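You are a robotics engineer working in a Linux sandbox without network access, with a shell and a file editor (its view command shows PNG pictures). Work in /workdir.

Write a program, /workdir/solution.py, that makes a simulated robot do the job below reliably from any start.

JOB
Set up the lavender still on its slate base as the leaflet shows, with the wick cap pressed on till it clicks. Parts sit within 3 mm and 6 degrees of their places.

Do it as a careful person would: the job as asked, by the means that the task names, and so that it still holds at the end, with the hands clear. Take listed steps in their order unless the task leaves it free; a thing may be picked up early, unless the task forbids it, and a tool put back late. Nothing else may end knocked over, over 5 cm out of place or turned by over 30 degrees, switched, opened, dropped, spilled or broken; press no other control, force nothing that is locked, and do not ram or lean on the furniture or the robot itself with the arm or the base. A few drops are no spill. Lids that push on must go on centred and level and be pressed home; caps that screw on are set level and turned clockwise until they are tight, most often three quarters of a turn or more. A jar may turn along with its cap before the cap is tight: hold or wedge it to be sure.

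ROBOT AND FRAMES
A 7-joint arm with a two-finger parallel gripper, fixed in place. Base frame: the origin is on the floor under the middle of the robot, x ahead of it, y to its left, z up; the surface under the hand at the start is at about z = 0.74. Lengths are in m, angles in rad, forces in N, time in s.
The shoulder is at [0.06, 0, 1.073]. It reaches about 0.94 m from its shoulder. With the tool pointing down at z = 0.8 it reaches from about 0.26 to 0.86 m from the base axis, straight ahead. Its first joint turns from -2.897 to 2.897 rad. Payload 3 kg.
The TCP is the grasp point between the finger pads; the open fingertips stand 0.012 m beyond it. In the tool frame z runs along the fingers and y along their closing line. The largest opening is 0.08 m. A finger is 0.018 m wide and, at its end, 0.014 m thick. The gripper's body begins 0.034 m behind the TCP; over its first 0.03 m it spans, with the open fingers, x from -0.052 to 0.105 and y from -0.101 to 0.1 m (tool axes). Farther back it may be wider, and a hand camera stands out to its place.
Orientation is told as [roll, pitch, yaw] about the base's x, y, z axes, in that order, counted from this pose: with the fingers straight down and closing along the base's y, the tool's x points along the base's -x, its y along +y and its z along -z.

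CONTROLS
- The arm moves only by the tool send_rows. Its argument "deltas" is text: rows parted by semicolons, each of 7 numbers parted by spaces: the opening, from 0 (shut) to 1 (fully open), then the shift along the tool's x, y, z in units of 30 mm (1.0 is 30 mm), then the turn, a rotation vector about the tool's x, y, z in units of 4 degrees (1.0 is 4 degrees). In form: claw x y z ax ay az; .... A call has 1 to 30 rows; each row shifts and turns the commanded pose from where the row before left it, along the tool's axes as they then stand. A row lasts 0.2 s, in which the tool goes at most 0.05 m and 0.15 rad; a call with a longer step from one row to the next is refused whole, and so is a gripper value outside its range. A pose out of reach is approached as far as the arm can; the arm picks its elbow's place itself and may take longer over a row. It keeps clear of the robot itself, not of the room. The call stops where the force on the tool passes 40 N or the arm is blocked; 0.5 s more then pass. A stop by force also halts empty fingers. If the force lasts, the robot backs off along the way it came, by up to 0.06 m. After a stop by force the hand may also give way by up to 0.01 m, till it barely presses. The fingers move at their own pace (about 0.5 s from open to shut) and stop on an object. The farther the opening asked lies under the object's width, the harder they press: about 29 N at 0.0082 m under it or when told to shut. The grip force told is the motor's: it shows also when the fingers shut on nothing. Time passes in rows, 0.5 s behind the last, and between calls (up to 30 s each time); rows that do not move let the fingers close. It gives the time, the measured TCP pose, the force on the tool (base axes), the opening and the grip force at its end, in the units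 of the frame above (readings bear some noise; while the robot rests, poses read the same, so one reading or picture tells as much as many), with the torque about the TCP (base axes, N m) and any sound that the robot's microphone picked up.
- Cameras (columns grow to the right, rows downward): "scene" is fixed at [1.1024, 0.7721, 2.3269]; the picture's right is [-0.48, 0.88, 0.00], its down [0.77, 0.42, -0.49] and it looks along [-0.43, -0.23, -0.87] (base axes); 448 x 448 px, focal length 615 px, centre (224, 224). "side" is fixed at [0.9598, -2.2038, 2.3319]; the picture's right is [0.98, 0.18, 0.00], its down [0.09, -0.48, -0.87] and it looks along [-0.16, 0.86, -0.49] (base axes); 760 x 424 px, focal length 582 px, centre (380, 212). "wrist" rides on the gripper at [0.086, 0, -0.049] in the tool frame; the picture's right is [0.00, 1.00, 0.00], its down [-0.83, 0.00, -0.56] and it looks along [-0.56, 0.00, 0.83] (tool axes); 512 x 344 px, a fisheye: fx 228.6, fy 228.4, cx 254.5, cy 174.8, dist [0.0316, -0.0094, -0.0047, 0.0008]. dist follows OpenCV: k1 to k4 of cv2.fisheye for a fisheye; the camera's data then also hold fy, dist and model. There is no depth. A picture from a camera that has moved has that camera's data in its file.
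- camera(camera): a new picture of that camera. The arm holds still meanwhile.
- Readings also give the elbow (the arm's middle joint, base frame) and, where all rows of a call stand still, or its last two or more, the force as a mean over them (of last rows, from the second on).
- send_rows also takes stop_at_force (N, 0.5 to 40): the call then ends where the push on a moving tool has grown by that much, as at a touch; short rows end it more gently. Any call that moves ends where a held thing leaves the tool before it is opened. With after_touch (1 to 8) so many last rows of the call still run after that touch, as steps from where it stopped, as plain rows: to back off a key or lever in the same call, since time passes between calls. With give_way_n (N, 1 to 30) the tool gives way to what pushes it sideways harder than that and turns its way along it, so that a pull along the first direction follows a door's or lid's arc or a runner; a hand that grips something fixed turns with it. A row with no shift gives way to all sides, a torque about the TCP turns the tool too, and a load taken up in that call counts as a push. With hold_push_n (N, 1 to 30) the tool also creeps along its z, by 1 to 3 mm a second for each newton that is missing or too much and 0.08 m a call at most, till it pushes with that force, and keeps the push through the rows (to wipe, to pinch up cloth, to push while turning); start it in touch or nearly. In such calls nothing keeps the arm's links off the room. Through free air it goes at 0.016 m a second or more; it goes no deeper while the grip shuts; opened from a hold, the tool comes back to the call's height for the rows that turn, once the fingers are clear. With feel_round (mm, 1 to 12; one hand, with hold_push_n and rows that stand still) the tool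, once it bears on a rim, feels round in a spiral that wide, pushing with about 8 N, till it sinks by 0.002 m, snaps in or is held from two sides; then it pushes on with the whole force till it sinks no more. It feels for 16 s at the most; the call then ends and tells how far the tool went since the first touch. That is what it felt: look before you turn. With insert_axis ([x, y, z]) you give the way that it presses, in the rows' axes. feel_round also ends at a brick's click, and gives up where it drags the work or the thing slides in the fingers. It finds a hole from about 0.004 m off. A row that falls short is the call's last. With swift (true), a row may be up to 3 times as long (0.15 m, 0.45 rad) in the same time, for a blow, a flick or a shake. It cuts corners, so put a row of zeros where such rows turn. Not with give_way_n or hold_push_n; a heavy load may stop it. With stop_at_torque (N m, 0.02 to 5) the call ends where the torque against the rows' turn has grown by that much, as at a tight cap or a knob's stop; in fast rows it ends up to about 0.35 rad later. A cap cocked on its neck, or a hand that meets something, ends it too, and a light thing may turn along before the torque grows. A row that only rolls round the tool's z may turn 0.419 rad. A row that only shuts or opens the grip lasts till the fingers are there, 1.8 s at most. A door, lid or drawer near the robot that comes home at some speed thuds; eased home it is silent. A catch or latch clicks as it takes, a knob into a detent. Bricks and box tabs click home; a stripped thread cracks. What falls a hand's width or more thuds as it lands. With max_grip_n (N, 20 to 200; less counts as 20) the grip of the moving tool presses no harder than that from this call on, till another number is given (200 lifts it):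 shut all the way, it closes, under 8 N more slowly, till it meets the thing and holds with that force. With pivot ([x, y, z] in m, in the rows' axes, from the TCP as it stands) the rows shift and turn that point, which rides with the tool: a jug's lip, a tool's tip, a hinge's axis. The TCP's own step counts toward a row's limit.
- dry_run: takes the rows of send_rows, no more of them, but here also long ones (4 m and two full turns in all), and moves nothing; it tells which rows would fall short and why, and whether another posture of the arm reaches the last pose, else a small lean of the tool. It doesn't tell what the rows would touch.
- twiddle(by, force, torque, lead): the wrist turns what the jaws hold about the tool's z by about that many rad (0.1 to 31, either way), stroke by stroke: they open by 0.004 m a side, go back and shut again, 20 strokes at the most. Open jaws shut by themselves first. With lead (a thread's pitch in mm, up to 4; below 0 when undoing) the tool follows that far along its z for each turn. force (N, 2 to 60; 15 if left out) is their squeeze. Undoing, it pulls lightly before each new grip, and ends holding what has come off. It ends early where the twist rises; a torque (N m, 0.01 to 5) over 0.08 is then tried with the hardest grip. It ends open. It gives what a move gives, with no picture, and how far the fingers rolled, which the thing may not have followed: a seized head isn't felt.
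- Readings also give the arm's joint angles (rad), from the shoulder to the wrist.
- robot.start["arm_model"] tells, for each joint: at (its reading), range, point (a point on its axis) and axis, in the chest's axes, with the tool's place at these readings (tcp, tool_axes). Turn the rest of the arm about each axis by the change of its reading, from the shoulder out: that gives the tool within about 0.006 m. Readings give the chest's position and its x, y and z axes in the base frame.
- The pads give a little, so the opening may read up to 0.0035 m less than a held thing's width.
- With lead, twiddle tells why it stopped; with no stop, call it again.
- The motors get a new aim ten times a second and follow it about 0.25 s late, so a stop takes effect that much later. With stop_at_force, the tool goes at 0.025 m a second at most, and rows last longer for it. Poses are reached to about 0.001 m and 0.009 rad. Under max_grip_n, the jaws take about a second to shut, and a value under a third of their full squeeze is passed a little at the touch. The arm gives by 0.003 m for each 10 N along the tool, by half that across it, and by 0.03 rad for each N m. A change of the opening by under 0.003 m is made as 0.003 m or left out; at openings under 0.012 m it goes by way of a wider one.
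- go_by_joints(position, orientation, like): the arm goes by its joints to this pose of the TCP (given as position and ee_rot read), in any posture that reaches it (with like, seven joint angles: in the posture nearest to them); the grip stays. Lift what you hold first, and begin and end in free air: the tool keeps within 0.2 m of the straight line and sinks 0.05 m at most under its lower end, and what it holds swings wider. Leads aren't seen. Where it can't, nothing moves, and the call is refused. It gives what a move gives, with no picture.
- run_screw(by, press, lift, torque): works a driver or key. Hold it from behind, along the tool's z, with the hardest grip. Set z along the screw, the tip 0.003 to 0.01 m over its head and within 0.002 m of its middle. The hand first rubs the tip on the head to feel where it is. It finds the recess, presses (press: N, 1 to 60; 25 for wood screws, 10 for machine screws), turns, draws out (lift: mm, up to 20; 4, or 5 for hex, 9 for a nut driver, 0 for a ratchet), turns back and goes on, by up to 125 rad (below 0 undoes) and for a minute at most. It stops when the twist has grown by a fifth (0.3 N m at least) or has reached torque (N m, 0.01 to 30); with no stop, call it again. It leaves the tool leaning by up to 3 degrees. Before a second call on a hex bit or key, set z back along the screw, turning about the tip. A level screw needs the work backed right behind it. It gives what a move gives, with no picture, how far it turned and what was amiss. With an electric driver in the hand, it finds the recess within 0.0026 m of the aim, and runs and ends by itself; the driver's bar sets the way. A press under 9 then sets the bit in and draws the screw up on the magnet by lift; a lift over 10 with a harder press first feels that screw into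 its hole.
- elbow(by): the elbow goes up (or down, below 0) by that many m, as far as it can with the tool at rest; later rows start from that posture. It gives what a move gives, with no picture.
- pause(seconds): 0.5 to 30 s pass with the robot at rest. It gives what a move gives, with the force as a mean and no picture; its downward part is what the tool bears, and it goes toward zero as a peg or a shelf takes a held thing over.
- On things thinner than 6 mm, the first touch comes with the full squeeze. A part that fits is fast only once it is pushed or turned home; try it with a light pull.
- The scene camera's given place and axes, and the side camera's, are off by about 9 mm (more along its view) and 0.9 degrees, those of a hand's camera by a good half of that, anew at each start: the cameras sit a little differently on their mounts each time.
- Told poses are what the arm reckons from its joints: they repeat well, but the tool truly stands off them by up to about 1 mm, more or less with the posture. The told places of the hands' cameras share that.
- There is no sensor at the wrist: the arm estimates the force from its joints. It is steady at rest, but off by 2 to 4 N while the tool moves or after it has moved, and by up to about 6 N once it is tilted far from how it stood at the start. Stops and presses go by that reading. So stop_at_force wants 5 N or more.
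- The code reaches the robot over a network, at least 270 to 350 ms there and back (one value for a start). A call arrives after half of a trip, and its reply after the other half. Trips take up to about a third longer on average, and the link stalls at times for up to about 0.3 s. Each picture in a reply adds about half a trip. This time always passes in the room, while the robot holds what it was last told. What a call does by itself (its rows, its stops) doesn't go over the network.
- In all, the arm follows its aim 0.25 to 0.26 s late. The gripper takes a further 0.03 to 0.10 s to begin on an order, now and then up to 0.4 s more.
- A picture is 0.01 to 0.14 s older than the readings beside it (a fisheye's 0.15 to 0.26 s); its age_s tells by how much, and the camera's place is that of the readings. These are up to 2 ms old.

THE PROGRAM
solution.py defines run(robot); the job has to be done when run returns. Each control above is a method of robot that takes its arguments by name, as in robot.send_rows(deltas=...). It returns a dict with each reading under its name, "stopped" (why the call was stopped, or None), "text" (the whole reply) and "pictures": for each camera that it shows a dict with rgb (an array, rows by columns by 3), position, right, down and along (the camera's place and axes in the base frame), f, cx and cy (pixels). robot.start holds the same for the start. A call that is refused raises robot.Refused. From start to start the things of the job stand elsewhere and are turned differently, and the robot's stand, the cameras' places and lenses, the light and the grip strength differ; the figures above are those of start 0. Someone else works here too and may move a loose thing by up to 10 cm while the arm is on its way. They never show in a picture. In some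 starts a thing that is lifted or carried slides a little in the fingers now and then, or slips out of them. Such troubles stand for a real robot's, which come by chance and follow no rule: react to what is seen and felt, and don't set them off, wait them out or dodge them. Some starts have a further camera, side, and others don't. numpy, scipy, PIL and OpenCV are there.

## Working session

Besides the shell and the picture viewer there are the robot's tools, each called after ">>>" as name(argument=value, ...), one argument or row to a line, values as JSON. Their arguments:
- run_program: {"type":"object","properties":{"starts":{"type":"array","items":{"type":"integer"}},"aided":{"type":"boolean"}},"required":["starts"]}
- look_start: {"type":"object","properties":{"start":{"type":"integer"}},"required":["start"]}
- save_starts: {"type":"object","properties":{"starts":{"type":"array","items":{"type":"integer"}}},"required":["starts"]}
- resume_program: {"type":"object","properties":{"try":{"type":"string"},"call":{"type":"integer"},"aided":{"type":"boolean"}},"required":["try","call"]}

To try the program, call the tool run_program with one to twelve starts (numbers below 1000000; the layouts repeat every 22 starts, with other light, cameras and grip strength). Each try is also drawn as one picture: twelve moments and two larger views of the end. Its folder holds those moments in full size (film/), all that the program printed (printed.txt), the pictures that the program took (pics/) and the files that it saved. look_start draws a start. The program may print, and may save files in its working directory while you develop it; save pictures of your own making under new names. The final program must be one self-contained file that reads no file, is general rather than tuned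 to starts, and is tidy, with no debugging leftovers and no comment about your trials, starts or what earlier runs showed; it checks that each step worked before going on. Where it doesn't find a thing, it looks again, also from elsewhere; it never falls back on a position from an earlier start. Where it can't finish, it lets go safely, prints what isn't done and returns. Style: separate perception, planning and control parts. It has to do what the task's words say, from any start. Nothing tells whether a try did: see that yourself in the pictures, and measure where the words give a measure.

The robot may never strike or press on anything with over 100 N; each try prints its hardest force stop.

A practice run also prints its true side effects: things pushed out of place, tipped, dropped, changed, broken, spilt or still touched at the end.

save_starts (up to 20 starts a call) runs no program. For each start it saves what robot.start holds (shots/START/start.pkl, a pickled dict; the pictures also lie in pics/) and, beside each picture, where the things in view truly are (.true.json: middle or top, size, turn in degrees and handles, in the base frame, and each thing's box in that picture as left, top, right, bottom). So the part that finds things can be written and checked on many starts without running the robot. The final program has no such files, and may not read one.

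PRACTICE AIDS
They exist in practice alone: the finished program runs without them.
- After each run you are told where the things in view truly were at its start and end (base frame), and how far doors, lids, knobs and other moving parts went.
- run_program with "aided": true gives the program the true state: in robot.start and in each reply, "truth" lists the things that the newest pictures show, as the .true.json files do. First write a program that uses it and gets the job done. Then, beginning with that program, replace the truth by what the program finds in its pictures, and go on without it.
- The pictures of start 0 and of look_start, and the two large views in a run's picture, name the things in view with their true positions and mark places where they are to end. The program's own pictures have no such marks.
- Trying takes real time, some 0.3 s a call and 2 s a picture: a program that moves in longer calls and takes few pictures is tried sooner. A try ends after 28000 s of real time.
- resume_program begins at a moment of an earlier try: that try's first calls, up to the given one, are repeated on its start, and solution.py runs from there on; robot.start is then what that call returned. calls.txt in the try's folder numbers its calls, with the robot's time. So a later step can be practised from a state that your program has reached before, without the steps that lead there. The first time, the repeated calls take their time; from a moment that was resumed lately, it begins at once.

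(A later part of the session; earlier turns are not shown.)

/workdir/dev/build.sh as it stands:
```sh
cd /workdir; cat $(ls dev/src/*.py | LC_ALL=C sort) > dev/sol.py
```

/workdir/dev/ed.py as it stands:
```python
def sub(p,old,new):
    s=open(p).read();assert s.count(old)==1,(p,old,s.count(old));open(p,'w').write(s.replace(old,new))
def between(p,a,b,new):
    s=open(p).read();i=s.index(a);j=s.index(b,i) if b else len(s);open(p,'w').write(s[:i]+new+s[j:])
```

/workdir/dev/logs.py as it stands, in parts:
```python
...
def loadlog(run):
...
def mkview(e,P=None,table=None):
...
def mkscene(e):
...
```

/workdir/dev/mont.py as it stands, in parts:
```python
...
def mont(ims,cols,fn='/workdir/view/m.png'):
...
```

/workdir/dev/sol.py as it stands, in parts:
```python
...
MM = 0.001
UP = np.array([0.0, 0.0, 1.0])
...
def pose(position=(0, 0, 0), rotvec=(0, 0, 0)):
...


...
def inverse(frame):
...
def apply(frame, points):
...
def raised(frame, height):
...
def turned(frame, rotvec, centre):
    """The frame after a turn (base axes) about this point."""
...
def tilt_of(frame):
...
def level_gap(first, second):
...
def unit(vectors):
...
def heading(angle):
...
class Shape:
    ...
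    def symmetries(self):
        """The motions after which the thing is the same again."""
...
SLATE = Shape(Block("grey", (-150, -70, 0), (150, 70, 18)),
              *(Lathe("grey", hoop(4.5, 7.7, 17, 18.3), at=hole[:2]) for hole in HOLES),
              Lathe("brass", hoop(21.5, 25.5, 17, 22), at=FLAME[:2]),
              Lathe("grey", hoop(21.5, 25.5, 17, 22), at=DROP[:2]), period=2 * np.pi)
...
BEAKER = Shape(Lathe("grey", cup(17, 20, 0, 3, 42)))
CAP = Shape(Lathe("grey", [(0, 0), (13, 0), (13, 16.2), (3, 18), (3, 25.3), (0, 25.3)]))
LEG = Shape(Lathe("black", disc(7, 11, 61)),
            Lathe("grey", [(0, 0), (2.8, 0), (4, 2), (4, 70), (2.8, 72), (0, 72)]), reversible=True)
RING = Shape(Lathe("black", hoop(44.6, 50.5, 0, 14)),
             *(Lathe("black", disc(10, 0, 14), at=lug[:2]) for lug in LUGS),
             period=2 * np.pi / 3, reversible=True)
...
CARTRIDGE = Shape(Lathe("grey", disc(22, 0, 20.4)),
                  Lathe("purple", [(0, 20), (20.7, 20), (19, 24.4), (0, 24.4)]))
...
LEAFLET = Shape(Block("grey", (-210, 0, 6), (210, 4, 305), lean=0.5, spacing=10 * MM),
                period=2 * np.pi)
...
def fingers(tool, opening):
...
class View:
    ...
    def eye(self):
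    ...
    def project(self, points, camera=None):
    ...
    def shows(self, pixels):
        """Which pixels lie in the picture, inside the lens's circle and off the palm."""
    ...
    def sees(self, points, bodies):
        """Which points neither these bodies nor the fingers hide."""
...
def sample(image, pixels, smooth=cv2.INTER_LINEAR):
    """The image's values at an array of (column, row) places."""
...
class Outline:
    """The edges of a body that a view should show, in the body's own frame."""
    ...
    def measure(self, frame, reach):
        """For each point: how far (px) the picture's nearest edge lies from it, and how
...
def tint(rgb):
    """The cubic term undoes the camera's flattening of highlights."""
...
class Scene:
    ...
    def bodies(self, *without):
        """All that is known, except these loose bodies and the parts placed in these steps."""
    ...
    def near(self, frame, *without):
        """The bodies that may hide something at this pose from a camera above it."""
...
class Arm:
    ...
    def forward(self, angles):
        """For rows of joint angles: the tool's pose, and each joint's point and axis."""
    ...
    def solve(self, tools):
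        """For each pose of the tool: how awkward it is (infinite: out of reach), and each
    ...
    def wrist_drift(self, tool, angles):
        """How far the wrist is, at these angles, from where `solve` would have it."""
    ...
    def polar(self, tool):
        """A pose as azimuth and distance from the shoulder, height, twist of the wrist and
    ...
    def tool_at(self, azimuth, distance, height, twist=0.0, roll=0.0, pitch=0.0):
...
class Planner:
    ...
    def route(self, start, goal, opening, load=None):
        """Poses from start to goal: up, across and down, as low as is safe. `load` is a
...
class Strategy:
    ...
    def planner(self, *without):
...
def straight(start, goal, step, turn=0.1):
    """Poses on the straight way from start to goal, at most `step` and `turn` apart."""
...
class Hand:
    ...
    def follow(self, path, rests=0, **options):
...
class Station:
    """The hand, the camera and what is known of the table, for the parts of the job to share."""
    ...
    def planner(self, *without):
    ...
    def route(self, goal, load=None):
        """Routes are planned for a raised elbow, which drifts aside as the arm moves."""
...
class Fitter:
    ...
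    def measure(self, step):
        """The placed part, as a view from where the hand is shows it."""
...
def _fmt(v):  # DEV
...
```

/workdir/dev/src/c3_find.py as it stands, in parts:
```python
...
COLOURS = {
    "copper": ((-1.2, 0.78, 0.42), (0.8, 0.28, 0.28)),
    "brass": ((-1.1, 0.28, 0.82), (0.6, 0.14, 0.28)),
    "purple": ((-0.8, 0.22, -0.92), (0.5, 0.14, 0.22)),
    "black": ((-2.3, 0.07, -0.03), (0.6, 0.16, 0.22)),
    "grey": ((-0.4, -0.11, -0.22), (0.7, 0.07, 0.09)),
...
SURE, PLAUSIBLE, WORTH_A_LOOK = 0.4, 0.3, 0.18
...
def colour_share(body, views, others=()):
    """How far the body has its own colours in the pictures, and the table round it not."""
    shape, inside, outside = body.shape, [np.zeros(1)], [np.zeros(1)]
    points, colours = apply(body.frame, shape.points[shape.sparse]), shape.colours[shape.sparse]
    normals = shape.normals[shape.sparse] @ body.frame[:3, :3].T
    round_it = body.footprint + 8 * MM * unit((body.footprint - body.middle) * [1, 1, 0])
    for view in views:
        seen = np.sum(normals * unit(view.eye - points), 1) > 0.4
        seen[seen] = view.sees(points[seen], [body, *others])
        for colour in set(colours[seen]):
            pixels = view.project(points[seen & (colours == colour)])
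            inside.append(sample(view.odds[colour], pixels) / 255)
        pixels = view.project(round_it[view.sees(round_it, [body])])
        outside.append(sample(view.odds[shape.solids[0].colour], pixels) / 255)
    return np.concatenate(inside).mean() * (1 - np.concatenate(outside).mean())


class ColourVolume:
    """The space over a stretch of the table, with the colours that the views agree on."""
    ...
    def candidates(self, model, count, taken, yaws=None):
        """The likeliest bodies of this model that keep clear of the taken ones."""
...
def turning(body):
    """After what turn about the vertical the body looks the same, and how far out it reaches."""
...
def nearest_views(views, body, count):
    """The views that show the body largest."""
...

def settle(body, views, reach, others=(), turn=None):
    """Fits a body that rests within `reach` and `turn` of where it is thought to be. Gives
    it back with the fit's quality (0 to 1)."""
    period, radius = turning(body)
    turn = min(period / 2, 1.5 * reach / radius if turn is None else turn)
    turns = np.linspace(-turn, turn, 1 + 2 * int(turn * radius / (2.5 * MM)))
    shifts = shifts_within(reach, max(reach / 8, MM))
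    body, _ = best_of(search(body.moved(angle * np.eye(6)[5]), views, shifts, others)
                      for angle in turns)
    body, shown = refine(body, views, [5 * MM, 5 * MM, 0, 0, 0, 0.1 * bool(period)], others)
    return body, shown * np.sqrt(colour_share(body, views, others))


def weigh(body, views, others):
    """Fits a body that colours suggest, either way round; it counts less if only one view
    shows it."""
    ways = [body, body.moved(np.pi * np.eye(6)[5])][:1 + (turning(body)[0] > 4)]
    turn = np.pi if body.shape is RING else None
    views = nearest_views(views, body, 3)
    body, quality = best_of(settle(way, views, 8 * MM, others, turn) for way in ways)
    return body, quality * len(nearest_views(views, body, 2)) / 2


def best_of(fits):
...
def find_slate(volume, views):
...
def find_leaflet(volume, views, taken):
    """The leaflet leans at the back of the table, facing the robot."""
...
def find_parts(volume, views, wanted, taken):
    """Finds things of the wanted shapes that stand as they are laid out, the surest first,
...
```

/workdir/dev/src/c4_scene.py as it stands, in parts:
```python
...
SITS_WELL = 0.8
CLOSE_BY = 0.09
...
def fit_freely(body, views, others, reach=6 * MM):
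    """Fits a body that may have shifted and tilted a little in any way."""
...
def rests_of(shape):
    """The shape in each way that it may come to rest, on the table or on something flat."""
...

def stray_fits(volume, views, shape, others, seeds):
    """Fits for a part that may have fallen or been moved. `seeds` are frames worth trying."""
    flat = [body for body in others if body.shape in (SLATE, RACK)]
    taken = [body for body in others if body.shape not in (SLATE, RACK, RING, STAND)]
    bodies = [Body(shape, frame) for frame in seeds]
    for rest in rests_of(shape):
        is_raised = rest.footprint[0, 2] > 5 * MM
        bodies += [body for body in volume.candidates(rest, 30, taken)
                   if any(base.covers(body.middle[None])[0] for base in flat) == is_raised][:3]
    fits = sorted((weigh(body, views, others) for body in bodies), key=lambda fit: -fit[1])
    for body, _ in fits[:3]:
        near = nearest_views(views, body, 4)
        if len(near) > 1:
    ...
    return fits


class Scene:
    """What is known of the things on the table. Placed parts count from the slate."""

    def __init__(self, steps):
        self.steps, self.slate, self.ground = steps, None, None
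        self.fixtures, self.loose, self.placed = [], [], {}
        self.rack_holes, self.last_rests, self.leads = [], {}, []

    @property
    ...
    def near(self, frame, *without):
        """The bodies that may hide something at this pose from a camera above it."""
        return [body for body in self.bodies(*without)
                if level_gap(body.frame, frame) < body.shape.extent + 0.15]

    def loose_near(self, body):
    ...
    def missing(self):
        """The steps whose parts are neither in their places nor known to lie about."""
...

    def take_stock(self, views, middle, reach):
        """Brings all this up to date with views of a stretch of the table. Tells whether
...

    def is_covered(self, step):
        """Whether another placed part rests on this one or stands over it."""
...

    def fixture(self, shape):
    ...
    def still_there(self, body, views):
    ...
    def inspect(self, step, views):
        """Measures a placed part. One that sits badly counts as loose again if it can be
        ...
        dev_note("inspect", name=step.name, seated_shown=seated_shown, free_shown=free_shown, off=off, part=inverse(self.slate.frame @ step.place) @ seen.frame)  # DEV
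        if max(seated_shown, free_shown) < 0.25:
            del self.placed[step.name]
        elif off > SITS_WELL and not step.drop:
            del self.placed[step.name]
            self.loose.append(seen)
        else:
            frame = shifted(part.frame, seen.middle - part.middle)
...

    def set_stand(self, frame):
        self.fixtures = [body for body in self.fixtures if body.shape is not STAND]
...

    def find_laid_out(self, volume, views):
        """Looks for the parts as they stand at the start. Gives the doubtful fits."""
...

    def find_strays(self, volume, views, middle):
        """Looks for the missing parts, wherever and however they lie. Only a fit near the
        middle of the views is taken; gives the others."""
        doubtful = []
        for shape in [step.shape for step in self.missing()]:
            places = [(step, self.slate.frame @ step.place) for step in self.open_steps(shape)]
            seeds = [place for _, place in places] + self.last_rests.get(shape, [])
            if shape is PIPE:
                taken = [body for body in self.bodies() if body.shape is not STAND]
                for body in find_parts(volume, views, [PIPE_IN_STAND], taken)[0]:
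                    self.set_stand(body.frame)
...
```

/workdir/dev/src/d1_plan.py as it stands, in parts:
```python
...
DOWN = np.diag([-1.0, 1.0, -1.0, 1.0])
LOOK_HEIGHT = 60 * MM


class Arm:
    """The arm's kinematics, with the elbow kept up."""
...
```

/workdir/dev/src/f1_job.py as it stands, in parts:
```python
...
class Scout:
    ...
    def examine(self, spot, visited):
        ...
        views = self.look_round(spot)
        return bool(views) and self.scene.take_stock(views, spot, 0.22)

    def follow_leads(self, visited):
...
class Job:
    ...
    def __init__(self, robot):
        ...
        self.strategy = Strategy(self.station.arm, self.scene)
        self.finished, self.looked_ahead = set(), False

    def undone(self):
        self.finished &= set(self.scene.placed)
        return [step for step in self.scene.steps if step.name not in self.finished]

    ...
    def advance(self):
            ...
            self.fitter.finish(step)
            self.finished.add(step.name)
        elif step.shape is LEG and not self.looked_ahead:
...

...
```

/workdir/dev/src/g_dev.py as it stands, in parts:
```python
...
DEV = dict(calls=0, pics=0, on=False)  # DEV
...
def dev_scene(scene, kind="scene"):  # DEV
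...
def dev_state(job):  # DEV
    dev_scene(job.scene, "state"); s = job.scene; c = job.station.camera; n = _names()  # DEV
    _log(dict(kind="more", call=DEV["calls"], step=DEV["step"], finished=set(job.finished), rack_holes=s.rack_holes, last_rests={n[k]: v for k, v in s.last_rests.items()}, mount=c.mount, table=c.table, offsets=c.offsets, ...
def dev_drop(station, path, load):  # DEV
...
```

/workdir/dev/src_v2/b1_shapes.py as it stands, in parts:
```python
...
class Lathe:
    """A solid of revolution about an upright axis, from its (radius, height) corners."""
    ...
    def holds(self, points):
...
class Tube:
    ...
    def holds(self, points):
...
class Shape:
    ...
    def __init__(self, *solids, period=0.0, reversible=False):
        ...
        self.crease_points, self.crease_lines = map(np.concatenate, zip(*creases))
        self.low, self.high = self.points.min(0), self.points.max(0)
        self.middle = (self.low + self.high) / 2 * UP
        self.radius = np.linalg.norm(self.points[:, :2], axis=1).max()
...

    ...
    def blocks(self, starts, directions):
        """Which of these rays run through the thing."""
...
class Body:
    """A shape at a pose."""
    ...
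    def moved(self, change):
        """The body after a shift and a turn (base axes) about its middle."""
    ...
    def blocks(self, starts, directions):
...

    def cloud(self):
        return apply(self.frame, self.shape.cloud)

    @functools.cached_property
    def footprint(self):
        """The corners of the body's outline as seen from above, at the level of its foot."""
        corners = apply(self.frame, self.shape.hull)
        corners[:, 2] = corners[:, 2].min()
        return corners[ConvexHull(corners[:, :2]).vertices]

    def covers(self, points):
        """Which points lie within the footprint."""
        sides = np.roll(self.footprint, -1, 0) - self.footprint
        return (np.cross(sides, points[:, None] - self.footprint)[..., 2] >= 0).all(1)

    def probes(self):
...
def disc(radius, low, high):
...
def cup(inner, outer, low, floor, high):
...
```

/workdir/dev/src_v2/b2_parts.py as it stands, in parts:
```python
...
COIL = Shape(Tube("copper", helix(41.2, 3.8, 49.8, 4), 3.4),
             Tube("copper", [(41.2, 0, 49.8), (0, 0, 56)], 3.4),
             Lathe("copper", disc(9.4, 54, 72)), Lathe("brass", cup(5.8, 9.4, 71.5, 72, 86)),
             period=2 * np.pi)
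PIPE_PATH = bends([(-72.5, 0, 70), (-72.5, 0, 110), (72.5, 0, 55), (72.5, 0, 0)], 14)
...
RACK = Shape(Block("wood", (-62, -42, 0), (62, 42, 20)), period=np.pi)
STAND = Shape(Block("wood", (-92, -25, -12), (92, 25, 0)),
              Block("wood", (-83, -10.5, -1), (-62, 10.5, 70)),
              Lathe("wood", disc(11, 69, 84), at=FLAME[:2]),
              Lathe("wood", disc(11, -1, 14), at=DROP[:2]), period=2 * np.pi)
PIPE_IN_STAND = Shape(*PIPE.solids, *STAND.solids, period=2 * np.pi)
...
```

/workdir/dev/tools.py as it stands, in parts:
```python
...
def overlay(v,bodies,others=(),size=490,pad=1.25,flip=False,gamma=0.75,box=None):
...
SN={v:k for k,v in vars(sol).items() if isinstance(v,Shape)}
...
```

```bash
cd /workdir/dev; cat > x4.py <<'E'

def run(robot):
    st = Station(robot); hand, arm = st.hand, st.arm
    def ik(tool):
        tools = np.array([tool]); polar = np.array([arm.polar(tool)])
        angles = np.tile([0, 0.4, 0, 1.9, 0, 0.9, 0.0], (1, 1)); angles[:, 0], angles[:, 6] = polar[:, 0], -polar[:, 3]
        for _ in range(20):
            reached, points, axes = arm.forward(angles)
            turns = Rotation.from_matrix(tools[:, :3, :3] @ reached[:, :3, :3].swapaxes(1, 2))
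            errors = np.c_[tools[:, :3, 3] - reached[:, :3, 3], 0.3 * turns.as_rotvec()]
            rates = np.concatenate([np.cross(axes, reached[:, None, :3, 3] - points), 0.3 * axes], 2); rates[:, 2] = 0
            steps = np.linalg.solve(rates @ rates.swapaxes(1, 2) + 2e-4 * np.eye(7), rates @ errors[..., None])[..., 0]
            angles += steps / np.maximum(np.abs(steps).max(1, keepdims=True) / 0.3, 1)
        return angles[0]
    def show(tag):
        r = hand.reading
        print(tag, r["clock"], np.round(r["position"], 4), np.round(r["ee_rot"], 3), r["joint angles"], "drift", round(arm.wrist_drift(hand.tool, r["joint angles"]) * 1000, 1), r["gripper_width"], r["stopped"])
    for goal in [(0.1, 0.45, 1.05, 0, 0, 0), (1.4, 0.62, 1.05, 1.2, 0.0, 0.5), (0.4, 0.62, 1.02, 0.3, 0.5, -0.3), (1.0, 0.5, 1.05, 2.5, 0.0, 0.9), (0.2, 0.4, 1.05, 0.0, 0.0, 0.0)]:
        tool = arm.tool_at(*goal); path = st.planner().route(hand.tool, tool, hand.width)
        if path is None: print("no route"); continue
        hand.follow(path, rests=2); show("at   ")
        like = ik(hand.tool); print("   like", like.round(3))
        try:
            hand.reading = robot.go_by_joints(position=hand.reading["position"], orientation=hand.reading["ee_rot"], like=like.tolist())
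            show("reset"); print(_fmt(hand.reading["text"]))
        except robot.Refused as e: print("refused", e)
        hand.follow(straight(hand.tool, raised(hand.tool, -0.04), 0.01), rests=2); show("down ")
E
sh build.sh; cat sol.py x4.py > ../solution.py
```

```text
(no output)
```

>>> run_program(
  starts=[0],
  aided=true,
)

```text
start 0: the program ran to its end; ended at 58 s after 18 calls; force stops 0; side effects: none; picture: runs/015_start0/film.png
truly, at the start (base frame, m): slate base middle [0.445, 0.445, 0.751], turned -45.0 degrees; iron leg middle [0.066, 0.529, 0.785], turned -40.0 degrees; iron leg middle [0.097, 0.503, 0.785], turned -40.0 degrees; iron leg middle [0.128, 0.478, 0.785], turned -40.0 degrees; iron leg middle [0.094, 0.563, 0.785], turned -40.0 degrees; iron leg middle [0.125, 0.537, 0.785], turned -40.0 degrees; iron leg middle [0.156, 0.512, 0.785], turned -40.0 degrees; trivet ring middle [0.57, 0.557, 0.747], turned -56.0 degrees; trivet ring middle [0.167, 0.676, 0.747], turned -53.0 degrees; spirit burner middle [0.347, 0.274, 0.755], turned -140.0 degrees; small beaker middle [0.275, 0.413, 0.761], turned -58.0 degrees; copper boiler middle [0.595, 0.241, 0.777], turned -44.0 degrees; copper column middle [0.443, 0.265, 0.766], turned -130.0 degrees; lavender cartridge middle [0.382, 0.338, 0.753], turned -99.0 degrees; onion head middle [0.773, 0.174, 0.77], turned -69.0 degrees; cooling bucket middle [0.562, 0.043, 0.775], turned 105.0 degrees
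truly, at the end (base frame, m): slate base middle [0.445, 0.445, 0.751], turned -45.0 degrees; iron leg middle [0.066, 0.529, 0.785], turned -40.0 degrees; iron leg middle [0.097, 0.503, 0.785], turned -40.0 degrees; iron leg middle [0.128, 0.478, 0.785], turned -40.0 degrees; iron leg middle [0.094, 0.563, 0.785], turned -40.0 degrees; iron leg middle [0.125, 0.537, 0.785], turned -40.0 degrees; iron leg middle [0.156, 0.512, 0.785], turned -40.0 degrees; trivet ring middle [0.57, 0.557, 0.747], turned -56.0 degrees; trivet ring middle [0.167, 0.676, 0.747], turned -53.0 degrees; spirit burner middle [0.347, 0.274, 0.755], turned -140.0 degrees; small beaker middle [0.275, 0.413, 0.761], turned -58.0 degrees; copper boiler middle [0.595, 0.241, 0.777], turned -44.0 degrees; copper column middle [0.443, 0.265, 0.766], turned -130.0 degrees; lavender cartridge middle [0.382, 0.338, 0.753], turned -99.0 degrees; onion head middle [0.773, 0.174, 0.77], turned -69.0 degrees; cooling bucket middle [0.562, 0.043, 0.775], turned 105.0 degrees
at    5.3 [0.5079 0.0454 1.0496] [0.003 0.    0.101] [0.585, -0.298, -0.466, 2.419, -0.154, 0.997, 0.12] drift 11.1 0.08 None
   like [ 0.1   -0.267  0.     2.421  0.004  0.987 -0.003]
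reset 7.3 [0.5076 0.0456 1.05  ] [0.005 0.002 0.101] [0.108, -0.267, -0.009, 2.421, 0.003, 0.99, -0.003] drift 0.8 0.08 None

down  9.6 [0.5075 0.0454 1.0095] [0.005 0.002 0.101] [0.108, -0.211, -0.009, 2.477, 0.005, 0.876, -0.003] drift 0.5 0.08 None
at    17.9 [0.1653 0.611  1.0485] [-2.000e-03  4.980e-01  2.599e+00] [1.009, 0.456, 0.642, 1.59, -0.668, 1.525, -0.808] drift 12.2 0.08 None
   like [ 1.532  0.378  0.     1.612 -0.438  1.421 -0.942]
reset 19.9 [0.1649 0.6108 1.0484] [0.    0.496 2.599] [1.497, 0.379, 0.04, 1.611, -0.449, 1.426, -0.934] drift 1.2 0.08 None

down  22.3 [0.1649 0.6111 1.0089] [0.    0.497 2.599] [1.487, 0.414, 0.047, 1.66, -0.463, 1.351, -0.899] drift 1.2 0.08 None
at    28.6 [0.6321 0.2416 1.0202] [ 0.515 -0.284  0.626] [0.536, 0.267, -0.297, 1.913, 0.773, 1.065, -0.871] drift 3.7 0.08 None
   like [ 0.264  0.256  0.     1.92   0.695  1.024 -0.827]
reset 30.3 [0.6317 0.2414 1.0201] [ 0.515 -0.284  0.626] [0.243, 0.255, 0.024, 1.923, 0.688, 1.021, -0.826] drift 0.6 0.08 None

down  32.7 [0.6323 0.2416 0.9802] [ 0.515 -0.284  0.626] [0.241, 0.309, 0.033, 1.948, 0.721, 0.953, -0.88] drift 0.7 0.08 None
at    41.4 [0.3308 0.4209 1.0504] [ 0.007  0.899 -2.779] [0.705, -0.281, 0.332, 2.576, -1.391, 0.45, -1.246] drift 1.6 0.08 None
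   like [ 1.059 -0.265  0.     2.572 -1.451  0.536 -1.228]
reset 42.9 [0.3307 0.4206 1.0509] [ 0.007  0.899 -2.779] [1.018, -0.267, 0.038, 2.573, -1.443, 0.527, -1.23] drift 0.2 0.08 None

down  45.2 [0.33   0.4209 1.0104] [ 0.007  0.899 -2.779] [1.0, -0.178, 0.058, 2.571, -1.593, 0.522, -1.058] drift 0.4 0.08 None
at    54.1 [0.4528 0.0791 1.049 ] [0.002 0.002 0.204] [0.508, -0.442, -0.297, 2.564, -0.147, 1.009, 0.113] drift 10.6 0.08 None
   like [ 1.980e-01 -4.230e-01  0.000e+00  2.566e+00  2.000e-03  1.000e+00
 -7.000e-03]
reset 55.7 [0.4527 0.0789 1.0489] [0.002 0.002 0.204] [0.194, -0.422, 0.003, 2.567, 0.003, 0.998, -0.009] drift 0.5 0.08 None

down  58.0 [0.4526 0.079  1.0092] [0.002 0.002 0.204] [0.194, -0.365, 0.003, 2.627, 0.003, 0.881, -0.009] drift 0.3 0.08 None
```

```bash
cd /workdir; grep -v "# DEV" dev/sol.py > solution.py; cd dev; cat > m4.py <<'E'
from logs import *
import collections
D=collections.defaultdict(list)
for run in ['014_start%d'%k for k in (2,6,7,8,9,13,14,15)]+['012_start%d'%k for k in (0,3,5,10,11)]:
    L,P=loadlog(run)
    if 'table' not in P[-1]: continue
    sc=None;n=0;row=collections.defaultdict(list)
    for e in L:
        if e['kind'] in('state','scene') and e['slate'] is not None: sc=mkscene(e)
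        if e['kind']=='pic' and sc and e['tag'] in('views_from','measure') and len(sc.placed)<10:
            n+=1
            if n%3 or n>45: continue
            v=mkview(e,P);T=tint(v.rgb)-P[-1]['table'];B=sc.bodies()
            for b in B:
                if b.shape in (SLATE,BEAKER,CAP,CARTRIDGE,LEG,LEAFLET,RING) and b.stands and np.linalg.norm(b.middle-v.eye)<0.45:
                    sh=b.shape;pts=apply(b.frame,sh.points[sh.sparse]);nr=sh.normals[sh.sparse]@b.frame[:3,:3].T;col=sh.colours[sh.sparse]
                    s=(nr*unit(v.eye-pts)).sum(1)>0.4;s[s]=v.sees(pts[s],sc.near(b.frame))
                    for c in set(col[s]): row[SN[sh]+':'+c].append(sample(T,v.project(pts[s&(col==c)])))
    out=run
    for k in ('SLATE:grey','BEAKER:grey','CAP:grey','CARTRIDGE:grey','LEG:grey','LEG:black','RING:black'):
        if row[k]:
            a=np.concatenate(row[k]);D[k].append(a[np.random.randint(len(a),size=2000)]);out+=f' {k[:3]}{k[-5:-3]} '+'/'.join(f'{x:.1f}' for x in np.percentile(a[:,0],[15,50,85]))
    print(out)
for k,v in D.items():
    a=np.concatenate(v);print(k,np.percentile(a,[10,50,90],axis=0).T.round(2).tolist())
E
python m4.py
```

```text
014_start2 SLA:g -1.5/-1.0/-0.8 BEA:g -1.0/-0.3/0.3 CAP:g -0.8/-0.5/0.2 CAR:g -1.0/-0.8/-0.6 LEG:g -1.3/-0.7/-0.2 LEGbl -2.9/-2.7/-2.0 RINbl -2.9/-2.6/-1.8
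014_start6 SLA:g -1.4/-0.8/-0.6 BEA:g -1.4/-0.7/0.1 CAP:g -1.6/-0.6/0.1 CAR:g -1.1/-0.8/-0.5 LEG:g -1.1/-0.6/-0.2 LEGbl -2.9/-2.7/-1.9 RINbl -2.9/-2.5/-1.5
014_start7 SLA:g -1.4/-0.8/-0.5 BEA:g -1.4/-0.8/0.1 CAP:g -1.0/-0.3/0.1 CAR:g -1.2/-0.8/-0.5 LEG:g -1.0/-0.7/-0.2 LEGbl -2.8/-2.7/-2.2 RINbl -2.8/-2.5/-0.5
014_start8 SLA:g -1.3/-0.9/-0.8 BEA:g -1.3/-0.3/0.1 CAP:g -1.6/-0.5/0.3 CAR:g -1.3/-1.0/-0.6 LEG:g -1.0/-0.6/-0.2 LEGbl -2.9/-2.6/-1.6 RINbl -2.8/-1.9/-0.2
014_start9 SLA:g -1.4/-0.9/-0.6 BEA:g -1.2/-0.7/0.0 CAP:g -1.0/-0.6/-0.2 CAR:g -1.1/-0.8/-0.6 LEG:g -0.9/-0.6/-0.0 LEGbl -3.0/-2.8/-2.0 RINbl -2.9/-2.5/-1.6
014_start13 SLA:g -1.4/-0.9/-0.6 BEA:g -1.1/-0.5/0.2 CAP:g -1.5/-1.0/-0.4 CAR:g -0.8/-0.6/-0.4 LEG:g -1.1/-0.7/-0.4 LEGbl -3.0/-2.8/-2.6 RINbl -2.9/-2.7/-2.1
014_start14 SLA:g -0.9/-0.8/-0.5 BEA:g -0.7/-0.2/0.3 CAP:g -0.9/-0.6/-0.4 CAR:g -0.7/-0.5/-0.4 LEG:g -1.2/-0.8/-0.5 LEGbl -2.9/-2.5/-1.7 RINbl -2.8/-2.3/-1.7
014_start15 SLA:g -1.2/-0.8/-0.7 BEA:g -1.4/-0.8/-0.0 CAP:g -0.0/-0.0/0.0 CAR:g -1.3/-0.9/-0.7 LEG:g -1.3/-0.9/-0.4 LEGbl -3.0/-2.5/-1.6 RINbl -2.9/-2.4/-1.5
012_start0 SLA:g -2.0/-1.0/-0.7 BEA:g -0.1/0.0/0.1 CAP:g -0.1/0.0/0.2 CAR:g -1.3/-1.0/-0.7 LEG:g -0.8/0.2/0.3 LEGbl -2.8/-2.1/-0.2 RINbl -2.8/-0.7/-0.0
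012_start3 SLA:g -1.8/-1.0/-0.6 BEA:g -1.0/-0.4/-0.1 CAP:g -0.9/0.1/0.2 CAR:g -0.9/-0.7/-0.6 LEG:g -0.5/-0.2/0.0 LEGbl -1.8/-0.5/-0.1 RINbl -2.6/-0.3/-0.1
012_start5 SLA:g -1.3/-0.8/-0.6 BEA:g -1.4/-0.7/0.1 CAP:g -1.2/-0.8/0.1 CAR:g -1.0/-0.8/-0.5 LEG:g -1.1/-0.7/-0.3 LEGbl -2.9/-2.4/-1.7 RINbl -3.0/-2.6/-1.8
012_start10 SLA:g -1.8/-1.2/-0.8 BEA:g -1.4/-0.7/0.1 CAP:g -1.9/-0.6/-0.2 CAR:g -1.2/-0.9/-0.6 LEG:g -2.2/-1.1/-0.4 LEGbl -3.0/-1.9/-0.3 RINbl -2.9/-1.7/-0.2
012_start11 SLA:g -1.8/-1.2/-0.9 BEA:g -0.2/0.0/0.1 CAP:g 0.0/0.0/0.1 CAR:g -0.6/0.1/0.1 LEG:g -0.5/-0.5/-0.1 LEGbl -1.7/-0.5/-0.3 RINbl -2.4/-0.2/-0.1
SLATE:grey [[-1.69, -0.92, -0.54], [-0.18, -0.15, 0.39], [-0.32, -0.28, 0.12]]
BEAKER:grey [[-1.35, -0.38, 0.2], [-0.14, -0.11, 0.01], [-0.28, -0.22, 0.01]]
CAP:grey [[-1.35, -0.37, 0.18], [-0.08, -0.02, 0.13], [-0.21, -0.03, 0.18]]
CARTRIDGE:grey [[-1.21, -0.76, -0.36], [-0.07, -0.04, 0.0], [-0.39, -0.08, -0.01]]
LEG:grey [[-1.27, -0.58, -0.02], [-0.08, -0.03, 0.16], [-0.21, -0.09, 0.11]]
LEG:black [[-2.94, -2.51, -0.45], [-0.13, 0.02, 0.22], [-0.31, -0.1, 0.22]]
RING:black [[-2.91, -2.29, -0.14], [-0.11, -0.02, 0.04], [-0.28, -0.12, 0.01]]
```

```bash
cd /workdir/runs; cat 012_start*/log.txt 014_start*/log.txt | grep "^measure" | sed -E 's/^measure \[([a-z ]*)[0-9]?\].*shown=([0-9.e-]*) misfit=([0-9.e-]*).*/\1|\2|\3/' | python -c "
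import sys,collections,numpy as np
D=collections.defaultdict(list)
for l in sys.stdin:
    a=l.strip().split('|')
    if len(a)==3: D[a[0]].append((float(a[1]),float(a[2])))
for k,v in D.items():
    v=np.array(v);print(k,len(v),'shown',np.percentile(v[:,0],[0,50]).round(2),'misfit',np.sort(v[:,1])[[len(v)//2,-3,-2,-1]].round(2))
"; ls /workdir/runs/013_start13; cat /workdir/dev/h6.py
```

```text
burner 13 shown [0.74 0.78] misfit [0.21 0.26 0.35 0.37]
beaker 13 shown [0.81 0.9 ] misfit [0.18 0.36 0.41 0.49]
wick cap 68 shown [0.76 0.9 ] misfit [0.41 0.56 0.65 0.82]
leg  64 shown [0.69 0.85] misfit [0.23 0.44 0.47 0.61]
flame ring 11 shown [0.77 0.83] misfit [0.15 0.2  0.22 0.29]
drop ring 10 shown [0.78 0.85] misfit [0.14 0.24 0.24 0.27]
boiler 11 shown [0.7  0.78] misfit [0.15 0.28 0.34 0.37]
bucket 10 shown [0.8  0.86] misfit [0.32 0.35 0.4  0.56]
column 10 shown [0.71 0.79] misfit [0.15 0.17 0.31 0.4 ]
coil 10 shown [0.41 0.54] misfit [0.22 0.4  0.45 0.57]
cartridge 13 shown [0.52 0.73] misfit [0.48 0.75 0.84 1.16]
head 12 shown [0.62 0.72] misfit [0.33 0.4  0.41 0.44]
pipe 5 shown [0.78 0.82] misfit [0.2  0.2  0.38 0.66]
calls.txt
film
film.png
log.pkl
log.txt
pics
printed.txt
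solution.py
from logs import *
class R:
    def __init__(s,start): s.start=start
st=pickle.load(open('/workdir/shots/0/start.pkl','rb'))
lean=lambda t:np.degrees(np.arccos(min(-t[2,2],1)))
def mkjob(sc):
    job=Job(R(st));job.strategy.scene=job.station.scene=job.scene=job.fitter.scene=job.scout.scene=sc
    if not sc.rack_holes: sc.rack_holes=[b.frame for b in sc.loose if b.shape is LEG and b.stands]
    return job
if __name__=='__main__':
  for run in sys.argv[1:]:
    sc=mkscene(pickle.load(open(f'/tmp/sc_{run}.pkl','rb')));job=mkjob(sc);out=[]
    for step in sc.steps:
        t0=time.time();tr=job.strategy.next_transfer(step);tool=tr.tool(tr.body);g=tr.grip
        if tr.step is None: out.append(f'{step.name} ASIDE');break
        pl=job.station.planner();ok=pl.route(job.hand.tool,g.backed_off(tool),g.opening) is not None
        sc.loose.remove(tr.body);pl=job.station.planner();load=Body(step.shape,inverse(g.tool))
        tgt=raised(tr.target,-step.drop)
        ok2=pl.route(raised(tool,0.06),raised(tgt@g.tool,step.depth+0.03),g.width,load) is not None
        if lean(tool)>1 or not(ok and ok2): out.append(f'{step.name} c{tr.cost:.1f} l{lean(tool):.0f} {"" if ok and ok2 else (ok,ok2)}')
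        sc.placed[step.name]=Body(step.shape,inverse(sc.slate.frame)@tgt)
    print(run,out,flush=True)
```

```bash
cd /workdir/dev; cp -r src src_v3; cat > ed1.py <<'E'
from ed import *
S='/workdir/dev/src/'
sub(S+'b2_parts.py','''             Lathe("copper", disc(9.4, 54, 72)), Lathe("brass", cup(5.8, 9.4, 71.5, 72, 86)),
             period=2 * np.pi)''','''             Lathe("brass", cup(5.8, 9.4, 54, 72, 86)), period=2 * np.pi)''')
sub(S+'b1_shapes.py','''    def cloud(self):
        return apply(self.frame, self.shape.cloud)
''','''    def cloud(self):
        return apply(self.frame, self.shape.cloud)

    def rolled(self, rotvec):
        """The body after a turn (base axes) about its bulk, resting as low as before."""
        body = Body(self.shape, turned(self.frame, rotvec, self.cloud().mean(0)))
        return Body(self.shape, raised(body.frame, self.footprint[0, 2] - body.footprint[0, 2]))

    def runs_into(self, other):
        """Whether the two bodies would take up the same space."""
        shape = self.shape
        inner = (shape.points - 2.5 * MM * shape.normals)[shape.sparse]
        inner = apply(inverse(other.frame) @ self.frame, inner)
        return np.any([solid.holds(inner) for solid in other.shape.solids], 0).mean() > 0.04
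''')
sub(S+'c3_find.py','''        pixels = view.project(round_it[view.sees(round_it, [body])])
        outside.append(sample(view.odds[shape.solids[0].colour], pixels) / 255)
    return np.concatenate(inside).mean() * (1 - np.concatenate(outside).mean())
''','''        bare = view.sees(round_it, [])
        for other in (body, *others):
            bare &= ~other.blocks(np.tile(view.eye, (len(bare), 1)), unit(round_it - view.eye))
        outside.append(sample(view.odds[shape.solids[0].colour], view.project(round_it[bare])) / 255)
    return np.concatenate(inside).mean() * (1 - np.concatenate(outside).mean())


def unexplained(view, bodies):
    """The view with the colours toned down where these bodies account for them. A grey
    body doesn't account for what is much brighter than most of it."""
    brightness = tint(view.rgb)[..., 0]
    explained = {name: np.zeros(brightness.shape, bool) for name in COLOURS}
    for body in bodies:
        points = apply(body.frame, body.shape.points)
        pixels = view.project(points)
        for colour in set(body.shape.colours):
            chosen = view.shows(pixels) & (body.shape.colours == colour)
            if not chosen.any():
                continue
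            spots = np.ones(brightness.shape, np.uint8)
            spots[tuple(pixels[chosen, ::-1].astype(int).T)] = 0
            distance = np.linalg.norm(points[chosen] - view.eye, axis=1).mean()
            radius = 1.5 + 0.8 * body.shape.spacing * view.focal[0] / distance
            covered = cv2.distanceTransform(spots, cv2.DIST_L2, 3) < radius
            if colour == "grey":
                covered &= brightness < np.median(brightness[covered]) + 0.35
            explained[colour] |= covered
    rest = copy.copy(view)
    rest.odds = {name: np.where(explained[name], odds // 3, odds) for name, odds in view.odds.items()}
    return rest
''')
sub(S+'b1_shapes.py','''        self.low, self.high = self.points.min(0), self.points.max(0)
''','''        self.spacing = np.linalg.norm(np.diff(self.points[self.links], axis=1), axis=2).max()
        self.low, self.high = self.points.min(0), self.points.max(0)
''')
sub(S+'c3_find.py','''    ways = [body, body.moved(np.pi * np.eye(6)[5])][:1 + (turning(body)[0] > 4)]
''','''    ways = [body, body.rolled(np.pi * UP)][:1 + (turning(body)[0] > 4)]
''')
between(S+'c4_scene.py','def stray_fits(','class Scene:','''def improved(fit, views, others):
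    """Tries a fitted body rolled about its axis, and propped up in each direction, for as
    long as that fits better."""
    for _ in range(3):
        body = fit[0]
        near = nearest_views(views, body, 4)
        if len(near) < 2 or not WORTH_A_LOOK < fit[1] < 0.72:
            break
        rolls = np.radians([60, 120, 180, 240, 300] if body.shape is COIL else [])
        options = [weigh(body.rolled(roll * body.frame[:3, 2]), near, others) for roll in rolls]
        for tipped in (0 * UP, *0.25 * heading(np.arange(4) * np.pi / 2)):
            leaning, shown = fit_freely(body.rolled(tipped), near, others)
            options.append((leaning, shown * np.sqrt(colour_share(leaning, near, others)) - 0.08))
        better = best_of(option for option in options if is_possible(option[0], others))
        if better[1] < fit[1] + 0.02:
            break
        fit = better
    return fit


def is_possible(body, others):
    return not any(body.runs_into(other) for other in others
                   if np.linalg.norm(other.middle - body.middle) < other.shape.extent + body.shape.extent)


def stray_fits(volume, views, shape, others, seeds):
    """Fits for a part that may have fallen or been moved. `seeds` are frames worth trying."""
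    flat = [body for body in others if body.shape in (SLATE, RACK)]
    bodies = [Body(shape, frame) for frame in seeds]
    for rest in rests_of(shape):
        is_raised = rest.footprint[0, 2] > 5 * MM
        bodies += [body for body in volume.candidates(rest, 30, [])
                   if any(base.covers(body.middle[None])[0] for base in flat) == is_raised][:4]
    fits = sorted((weigh(body, views, others) for body in bodies), key=lambda fit: -fit[1])
    fits[:3] = [improved(fit, views, others) for fit in fits[:3]]
    return [fit for fit in fits if is_possible(fit[0], others)]


''')
between(S+'c4_scene.py','    def take_stock(','    def is_covered(','''    def forget(self, body):
        """Stops counting on a loose body, but keeps its frame as one worth trying."""
        self.loose.remove(body)
        self.last_rests[body.shape] = [body.frame]

    def take_stock(self, views, middle, reach):
        """Brings the loose things up to date with views of a stretch of the table. Tells
        whether everything is accounted for; if not, `leads` holds spots to look at closely."""
        volume, self.leads = ColourVolume(views, middle, reach, self.level), []
        if not self.still_there(self.slate, views):
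            slate = find_slate(volume, views)
            if slate is None:
                return False
            self.slate = slate
        self.fixtures = [body for body in self.fixtures
                         if body.shape is RACK or self.still_there(body, views)]
        if not self.fixture(LEAFLET):
            self.fixtures += filter(None, [find_leaflet(volume, views, [self.slate])])
        self.loose = [body for body in self.loose if self.still_there(body, views)]
        doubtful = []
        if self.ground is None:
            doubtful = self.find_laid_out(volume, views)
        elif self.missing():
            doubtful = self.find_strays(views, middle, reach)
        self.leads = [body.middle for body, quality in sorted(doubtful, key=lambda fit: -fit[1])
                      if quality > WORTH_A_LOOK]
        dev_scene(self)  # DEV
        return not self.missing()

    def inspect_near(self, views, spot):
        """Measures the placed parts near a spot that nothing stands over, from the top down."""
        if self.still_there(self.slate, views):
            for step in reversed(self.steps):
                if (step.name in self.placed and not self.is_covered(step)
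                        and level_gap(self.slate.frame @ step.place, pose(spot)) < 2 * CLOSE_BY):
                    self.inspect(step, views)

''')
sub(S+'c4_scene.py','''        if max(seated_shown, free_shown) < 0.25:
            del self.placed[step.name]
        elif off > SITS_WELL and not step.drop:
            del self.placed[step.name]
            self.loose.append(seen)
''','''        if max(seated_shown, free_shown) < 0.25:
            self.unplace(step)
        elif off > (1.0 if step.name in self.finished else SITS_WELL) and not step.drop:
            self.unplace(step)
            self.loose.append(seen)
''')
sub(S+'c4_scene.py','''    def set_stand(self, frame):''','''    def unplace(self, step):
        del self.placed[step.name]
        self.finished.discard(step.name)

    def set_stand(self, frame):''')
sub(S+'c4_scene.py','''        self.fixtures, self.loose, self.placed = [], [], {}
''','''        self.fixtures, self.loose, self.placed, self.finished = [], [], {}, set()
''')
sub(S+'c4_scene.py','''    def find_strays(self, volume, views, middle):''','''    def find_strays(self, views, middle, reach):''')
sub(S+'c4_scene.py','''        doubtful = []
        for shape in [step.shape for step in self.missing()]:
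''','''        known = [body for body in self.bodies() if body.shape is not STAND]
        views = [unexplained(view, known) for view in views]
        volume, doubtful = ColourVolume(views, middle, reach, self.level), []
        for shape in [step.shape for step in self.missing()]:
''')
sub(S+'c4_scene.py','''                taken = [body for body in self.bodies() if body.shape is not STAND]
                for body in find_parts(volume, views, [PIPE_IN_STAND], taken)[0]:''','''                for body in find_parts(volume, views, [PIPE_IN_STAND], known)[0]:''')
sub(S+'f1_job.py','''        return bool(views) and self.scene.take_stock(views, spot, 0.22)
''','''        self.scene.inspect_near(views, spot)
        return bool(views) and self.scene.take_stock(views, spot, 0.22)
''')
sub(S+'f1_job.py','''        self.finished, self.looked_ahead = set(), False
''','''        self.looked_ahead = False
''')
sub(S+'f1_job.py','''        self.finished &= set(self.scene.placed)
        return [step for step in self.scene.steps if step.name not in self.finished]''','''        return [step for step in self.scene.steps if step.name not in self.scene.finished]''')
sub(S+'f1_job.py','''            self.finished.add(step.name)''','''            self.scene.finished.add(step.name)''')
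sub(S+'g_dev.py','finished=set(job.finished)','finished=set(s.finished)')
sub(S+'d1_plan.py','''

LOOK_HEIGHT = 60 * MM
''' ,'\n') if open(S+'d1_plan.py').read().count('\n\nLOOK_HEIGHT = 60 * MM\n')==1 else None
E
python ed1.py; tail -5 src/d1_plan.py; head -8 src/d2_parts.py; sh build.sh
cat > n1.py <<'E'
"""Replays every close look at which something was missing."""
from logs import *
sol.DEV['print']=False
def episodes(L,P):
    """yield (scene entry before, pics, middle, strays) for each take_stock with strays"""
    last=None;pics_=[];strays=[];n=-1;more=None
    for e in L:
        k=e['kind']
        if k=='pic':
            n+=1
            if e['tag']=='views_from': pics_.append(n)
            else: pics_=[]
        elif k=='stray': strays.append(e)
        elif k=='more': more=e
        elif k=='scene':
            if strays and last is not None and last['ground'] is not None: yield last,pics_,strays,more,e
            last=e;pics_=[];strays=[]
        elif k in('before','state'): last=e;pics_=[]
def replay(L,P,before,idx,strays,more,after):
    # known bodies: those after the look, without the strays that it found
    sc=mkscene(after);found=[s['body'] for s in strays if s['body'] is not None]
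    sc.loose=[b for b in sc.loose if not any(np.allclose(b.frame,f) for f in found)]
    sc.placed={k:v for k,v in sc.placed.items() if not any(np.allclose(sc.slate.frame@v.frame,f) for f in found)}
    sc.last_rests={getattr(sol,k):v for k,v in more['last_rests'].items()}
    V=[mkview(P[i],P) for i in idx];mid=np.array(strays[0]['middle']);got=[]
    old=sol.dev_note;sol.dev_note=lambda kind,**w:got.append(w) if kind=='stray' else None
    t=time.time();sc.find_strays(V,mid,0.22 if len(mid)==3 else 0.6);sol.dev_note=old
    return V,got,time.time()-t,sc
if __name__=='__main__':
    run=sys.argv[1];L,P=loadlog(run);E=list(episodes(L,P));sel=eval(sys.argv[2]) if len(sys.argv)>2 else range(len(E));ims=[]
    for k in sel:
        if k>=len(E): break
        V,got,dt,sc=replay(L,P,*E[k])
        for s in E[k][2]:
            g=next((g for g in got if g['shape']==s['shape']),None)
            f=lambda F:'-' if F is None else f"{np.round(apply(F,getattr(sol,s['shape']).middle)*1000).astype(int).tolist()} t{np.degrees(tilt_of(F)):.0f}"
            print(run,k,s['shape'],f"pics {E[k][1][:1]}+{len(V)} at {np.round(np.array(s['middle'])[:2]*1000)} old {f(s['body'])} q{s['quality']:.2f} | new",f"{f(g['body'] and g['body'].frame)} q{g['quality']:.2f} {dt:.0f}s" if g else None,flush=True)
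            if g and g['body']:
                nv=nearest_views(V,g['body'],1)
                if nv: ims.append(lab(overlay(nv[0],[g['body']],size=250,pad=1.6),f"{k} {s['shape']} {g['quality']:.2f}"))
    if ims: mont(ims,6,f'/workdir/view/{run}.png')
E
python n1.py 014_start15 "range(7)" & python n1.py 014_start7; wait
```

```text
def finger_cloud(opening):
    return np.concatenate([finger.cloud() for finger in fingers(np.eye(4), opening)])




def upward(tool):
    """The direction between the open fingers that is nearest to the part's axis."""
    return unit(tool[2, :3] * [1, 0, 1])


def top_grips(at, width, yaws=(0,), cost=0.0):
014_start7 0 CAP pics [26]+4 at [329. 453.] old [277, 431, 753] t0 q0.74 | new [277, 431, 753] t0 q0.74 7s
014_start15 0 CAP pics [26]+4 at [371. 580.] old [366, 560, 752] t0 q0.74 | new [366, 560, 752] t0 q0.74 7s
014_start15 1 LEG pics [36]+4 at [167. 606.] old [80, 703, 746] t90 q0.47 | new [156, 628, 746] t90 q0.63 4s
014_start15 2 LEG pics [40]+4 at [ 80. 703.] old [11, 715, 746] t90 q0.44 | new [156, 628, 746] t90 q0.70 3s
014_start7 1 RING pics [60]+4 at [365. 532.] old [294, 580, 747] t0 q0.79 | new [294, 580, 747] t0 q0.79 44s
014_start15 3 RING pics [45]+4 at [ 14. 710.] old [64, 724, 746] t0 q0.83 | new [125, 572, 764] t0 q0.18 41s
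014_start15 4 LEG pics [50]+4 at [ 14. 710.] old [33, 753, 746] t90 q0.39 | new [155, 628, 747] t91 q0.66 3s
014_start15 5 LEG pics [54]+4 at [103. 742.] old [93, 757, 746] t90 q0.37 | new [155, 628, 746] t90 q0.66 4s
014_start15 6 BEAKER pics [58]+4 at [166. 505.] old [396, 506, 766] t92 q0.38 | new [486, 523, 778] t0 q0.72 8s
014_start15 6 LEG pics [58]+4 at [166. 505.] old [85, 684, 746] t90 q0.65 | new [156, 629, 746] t90 q0.73 8s
014_start7 2 COIL pics [87]+4 at [732. 272.] old [781, 313, 785] t90 q0.45 | new [806, 333, 785] t90 q0.55 164s
```

```bash
cd /workdir/dev; cat > ed2.py <<'E'
from ed import *
S='/workdir/dev/src/'
sub(S+'d1_plan.py','''fingers(np.eye(4), opening)])


''','''fingers(np.eye(4), opening)])
''')
sub(S+'c3_find.py','''def settle(body''','''def around(frame, bodies):
    """The bodies that may hide something at this pose from a camera above it."""
    return [body for body in bodies if level_gap(body.frame, frame) < body.shape.extent + 0.15]


def settle(body''')
sub(S+'c4_scene.py','''        """The bodies that may hide something at this pose from a camera above it."""
        return [body for body in self.bodies(*without)
                if level_gap(body.frame, frame) < body.shape.extent + 0.15]
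''','''        return around(frame, self.bodies(*without))
''')
between(S+'c4_scene.py','    fits = sorted((weigh(body, views, others)','class Scene:','''    fits = [weigh(body, views, around(body.frame, others)) for body in bodies]
    best = []
    for body, quality in sorted(fits, key=lambda fit: -fit[1]):
        if all(np.linalg.norm(body.middle - other.middle) > shape.extent for other, _ in best):
            fit = improved((body, quality), views, around(body.frame, others))
            best += [fit] if is_possible(fit[0], others) else []
    return best


''')
sub(S+'c4_scene.py','''    return not any(body.runs_into(other) for other in others
                   if np.linalg.norm(other.middle - body.middle) < other.shape.extent + body.shape.extent)
''','''    return not any(body.runs_into(other) for other in around(body.frame, others))
''')
E
python ed2.py; sh build.sh; python n1.py 014_start2 "[0,2,3,4,6,8,10,12,14,16]" & python n1.py 014_start7 "[1,2]"; wait
```

```text
014_start2 0 BEAKER pics [22]+4 at [516. 387.] old [523, 329, 763] t180 q0.76 | new [523, 329, 763] t180 q0.76 4s
014_start2 2 BEAKER pics [36]+4 at [623. 198.] old [626, 197, 760] t180 q0.78 | new [626, 197, 760] t0 q0.78 5s
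014_start2 3 BEAKER pics [43]+4 at [635. 187.] old [624, 196, 762] t90 q0.80 | new [624, 196, 762] t90 q0.81 4s
014_start2 4 BEAKER pics [50]+4 at [626. 195.] old [629, 191, 763] t0 q0.79 | new [629, 191, 763] t0 q0.79 3s
014_start2 6 LEG pics [73]+4 at [396. 520.] old [183, 636, 749] t90 q0.52 | new [397, 508, 749] t90 q0.75 9s
014_start2 6 CARTRIDGE pics [73]+4 at [396. 520.] old [327, 436, 754] t0 q0.81 | new [327, 436, 754] t0 q0.81 9s
014_start2 8 LEG pics [81]+4 at [183. 636.] old [115, 746, 745] t91 q0.41 | new [386, 527, 756] t81 q0.38 4s
014_start7 1 RING pics [60]+4 at [365. 532.] old [294, 580, 747] t0 q0.79 | new [294, 580, 747] t0 q0.79 35s
014_start2 10 RING pics [98]+4 at [620. 200.] old [620, 201, 749] t0 q0.70 | new [620, 201, 749] t0 q0.70 27s
014_start2 12 LEG pics [107]+4 at [244. 600.] old [260, 676, 749] t90 q0.36 | new [398, 508, 749] t90 q0.55 5s
014_start2 14 LEG pics [115]+4 at [192. 672.] old [167, 442, 787] t0 q0.71 | new [390, 520, 760] t102 q0.41 4s
014_start2 16 LEG pics [129]+4 at [562. 455.] old [397, 508, 749] t90 q0.73 | new [397, 508, 749] t90 q0.73 4s
014_start7 2 COIL pics [87]+4 at [732. 272.] old [781, 313, 785] t90 q0.45 | new [806, 333, 785] t90 q0.53 184s
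```

```bash
cd /workdir/dev; cat > n2.py <<'E'
from n1 import *
ims=[]
for run,ks in (('014_start2',[0,1,2,3,4]),('014_start6',[0]),('014_start15',[6])):
  L,P=loadlog(run);E=list(episodes(L,P))
  for k in ks:
    V,got,dt,sc=replay(L,P,*E[k]);g=next((g for g in got if g['shape']=='BEAKER'),None)
    if not g: continue
    b=g['body'];ax=np.cross(b.frame[:3,2],[0.3,1,0.1]);out=[]
    oth=[o for o in sc.bodies() if o.shape is not BEAKER]
    for h in (b,Body(BEAKER,b.frame@BEAKER.symmetries()[0]@turned(np.eye(4),(0,np.pi,0),BEAKER.middle))):
        vs=nearest_views(V,h,4);h,q=settle(h,vs,2*MM,oth);I=[];O=[]
        for v in vs:
            o=Outline(v,h,oth);m,c=o.measure(h.frame,1.5);s=c*(abs(m)<0.9);I+=list(s[~o.outer]);O+=list(s[o.outer])
        out.append(f't{np.degrees(tilt_of(h.frame)):.0f} q{q:.2f} outer {np.mean(O):.2f}x{len(O)} inner {np.mean(I):.2f}x{len(I)}')
    tr=[t for p in (P[i] for i in E[k][1]) for t in p['truth'] if 'beaker' in t['name']][:1]
    print(run,k,out,[t['tilt'] for t in tr]);ims+=[lab(overlay(v,[b],size=200,pad=1.5),f'{k} t{np.degrees(tilt_of(b.frame)):.0f}') for v in nearest_views(V,b,2)]
mont(ims,7)
E
python n2.py
```

```text
014_start2 0 ['t180 q0.73 outer 0.86x315 inner 1.00x60', 't0 q0.71 outer 0.85x325 inner 0.95x332'] [0]
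014_start2 1 ['t90 q0.79 outer 0.85x360 inner 0.61x108', 't90 q0.83 outer 0.88x359 inner 0.61x109'] [90]
014_start2 2 ['t0 q0.86 outer 0.86x314 inner 0.23x342', 't180 q0.86 outer 0.89x313 inner 0.38x63'] [180]
014_start2 3 ['t90 q0.82 outer 0.86x356 inner 0.52x106', 't90 q0.79 outer 0.83x356 inner 0.53x113'] [90]
014_start2 4 ['t0 q0.80 outer 0.86x316 inner 0.92x346', 't180 q0.78 outer 0.85x317 inner 0.98x63'] [0]
014_start6 0 ['t0 q0.79 outer 0.85x322 inner 0.88x351', 't180 q0.77 outer 0.86x321 inner 0.96x62'] [0]
014_start15 6 ['t0 q0.87 outer 0.83x110 inner 0.52x54', 't180 q0.82 outer 0.81x97 inner 0.77x31'] [0]
```

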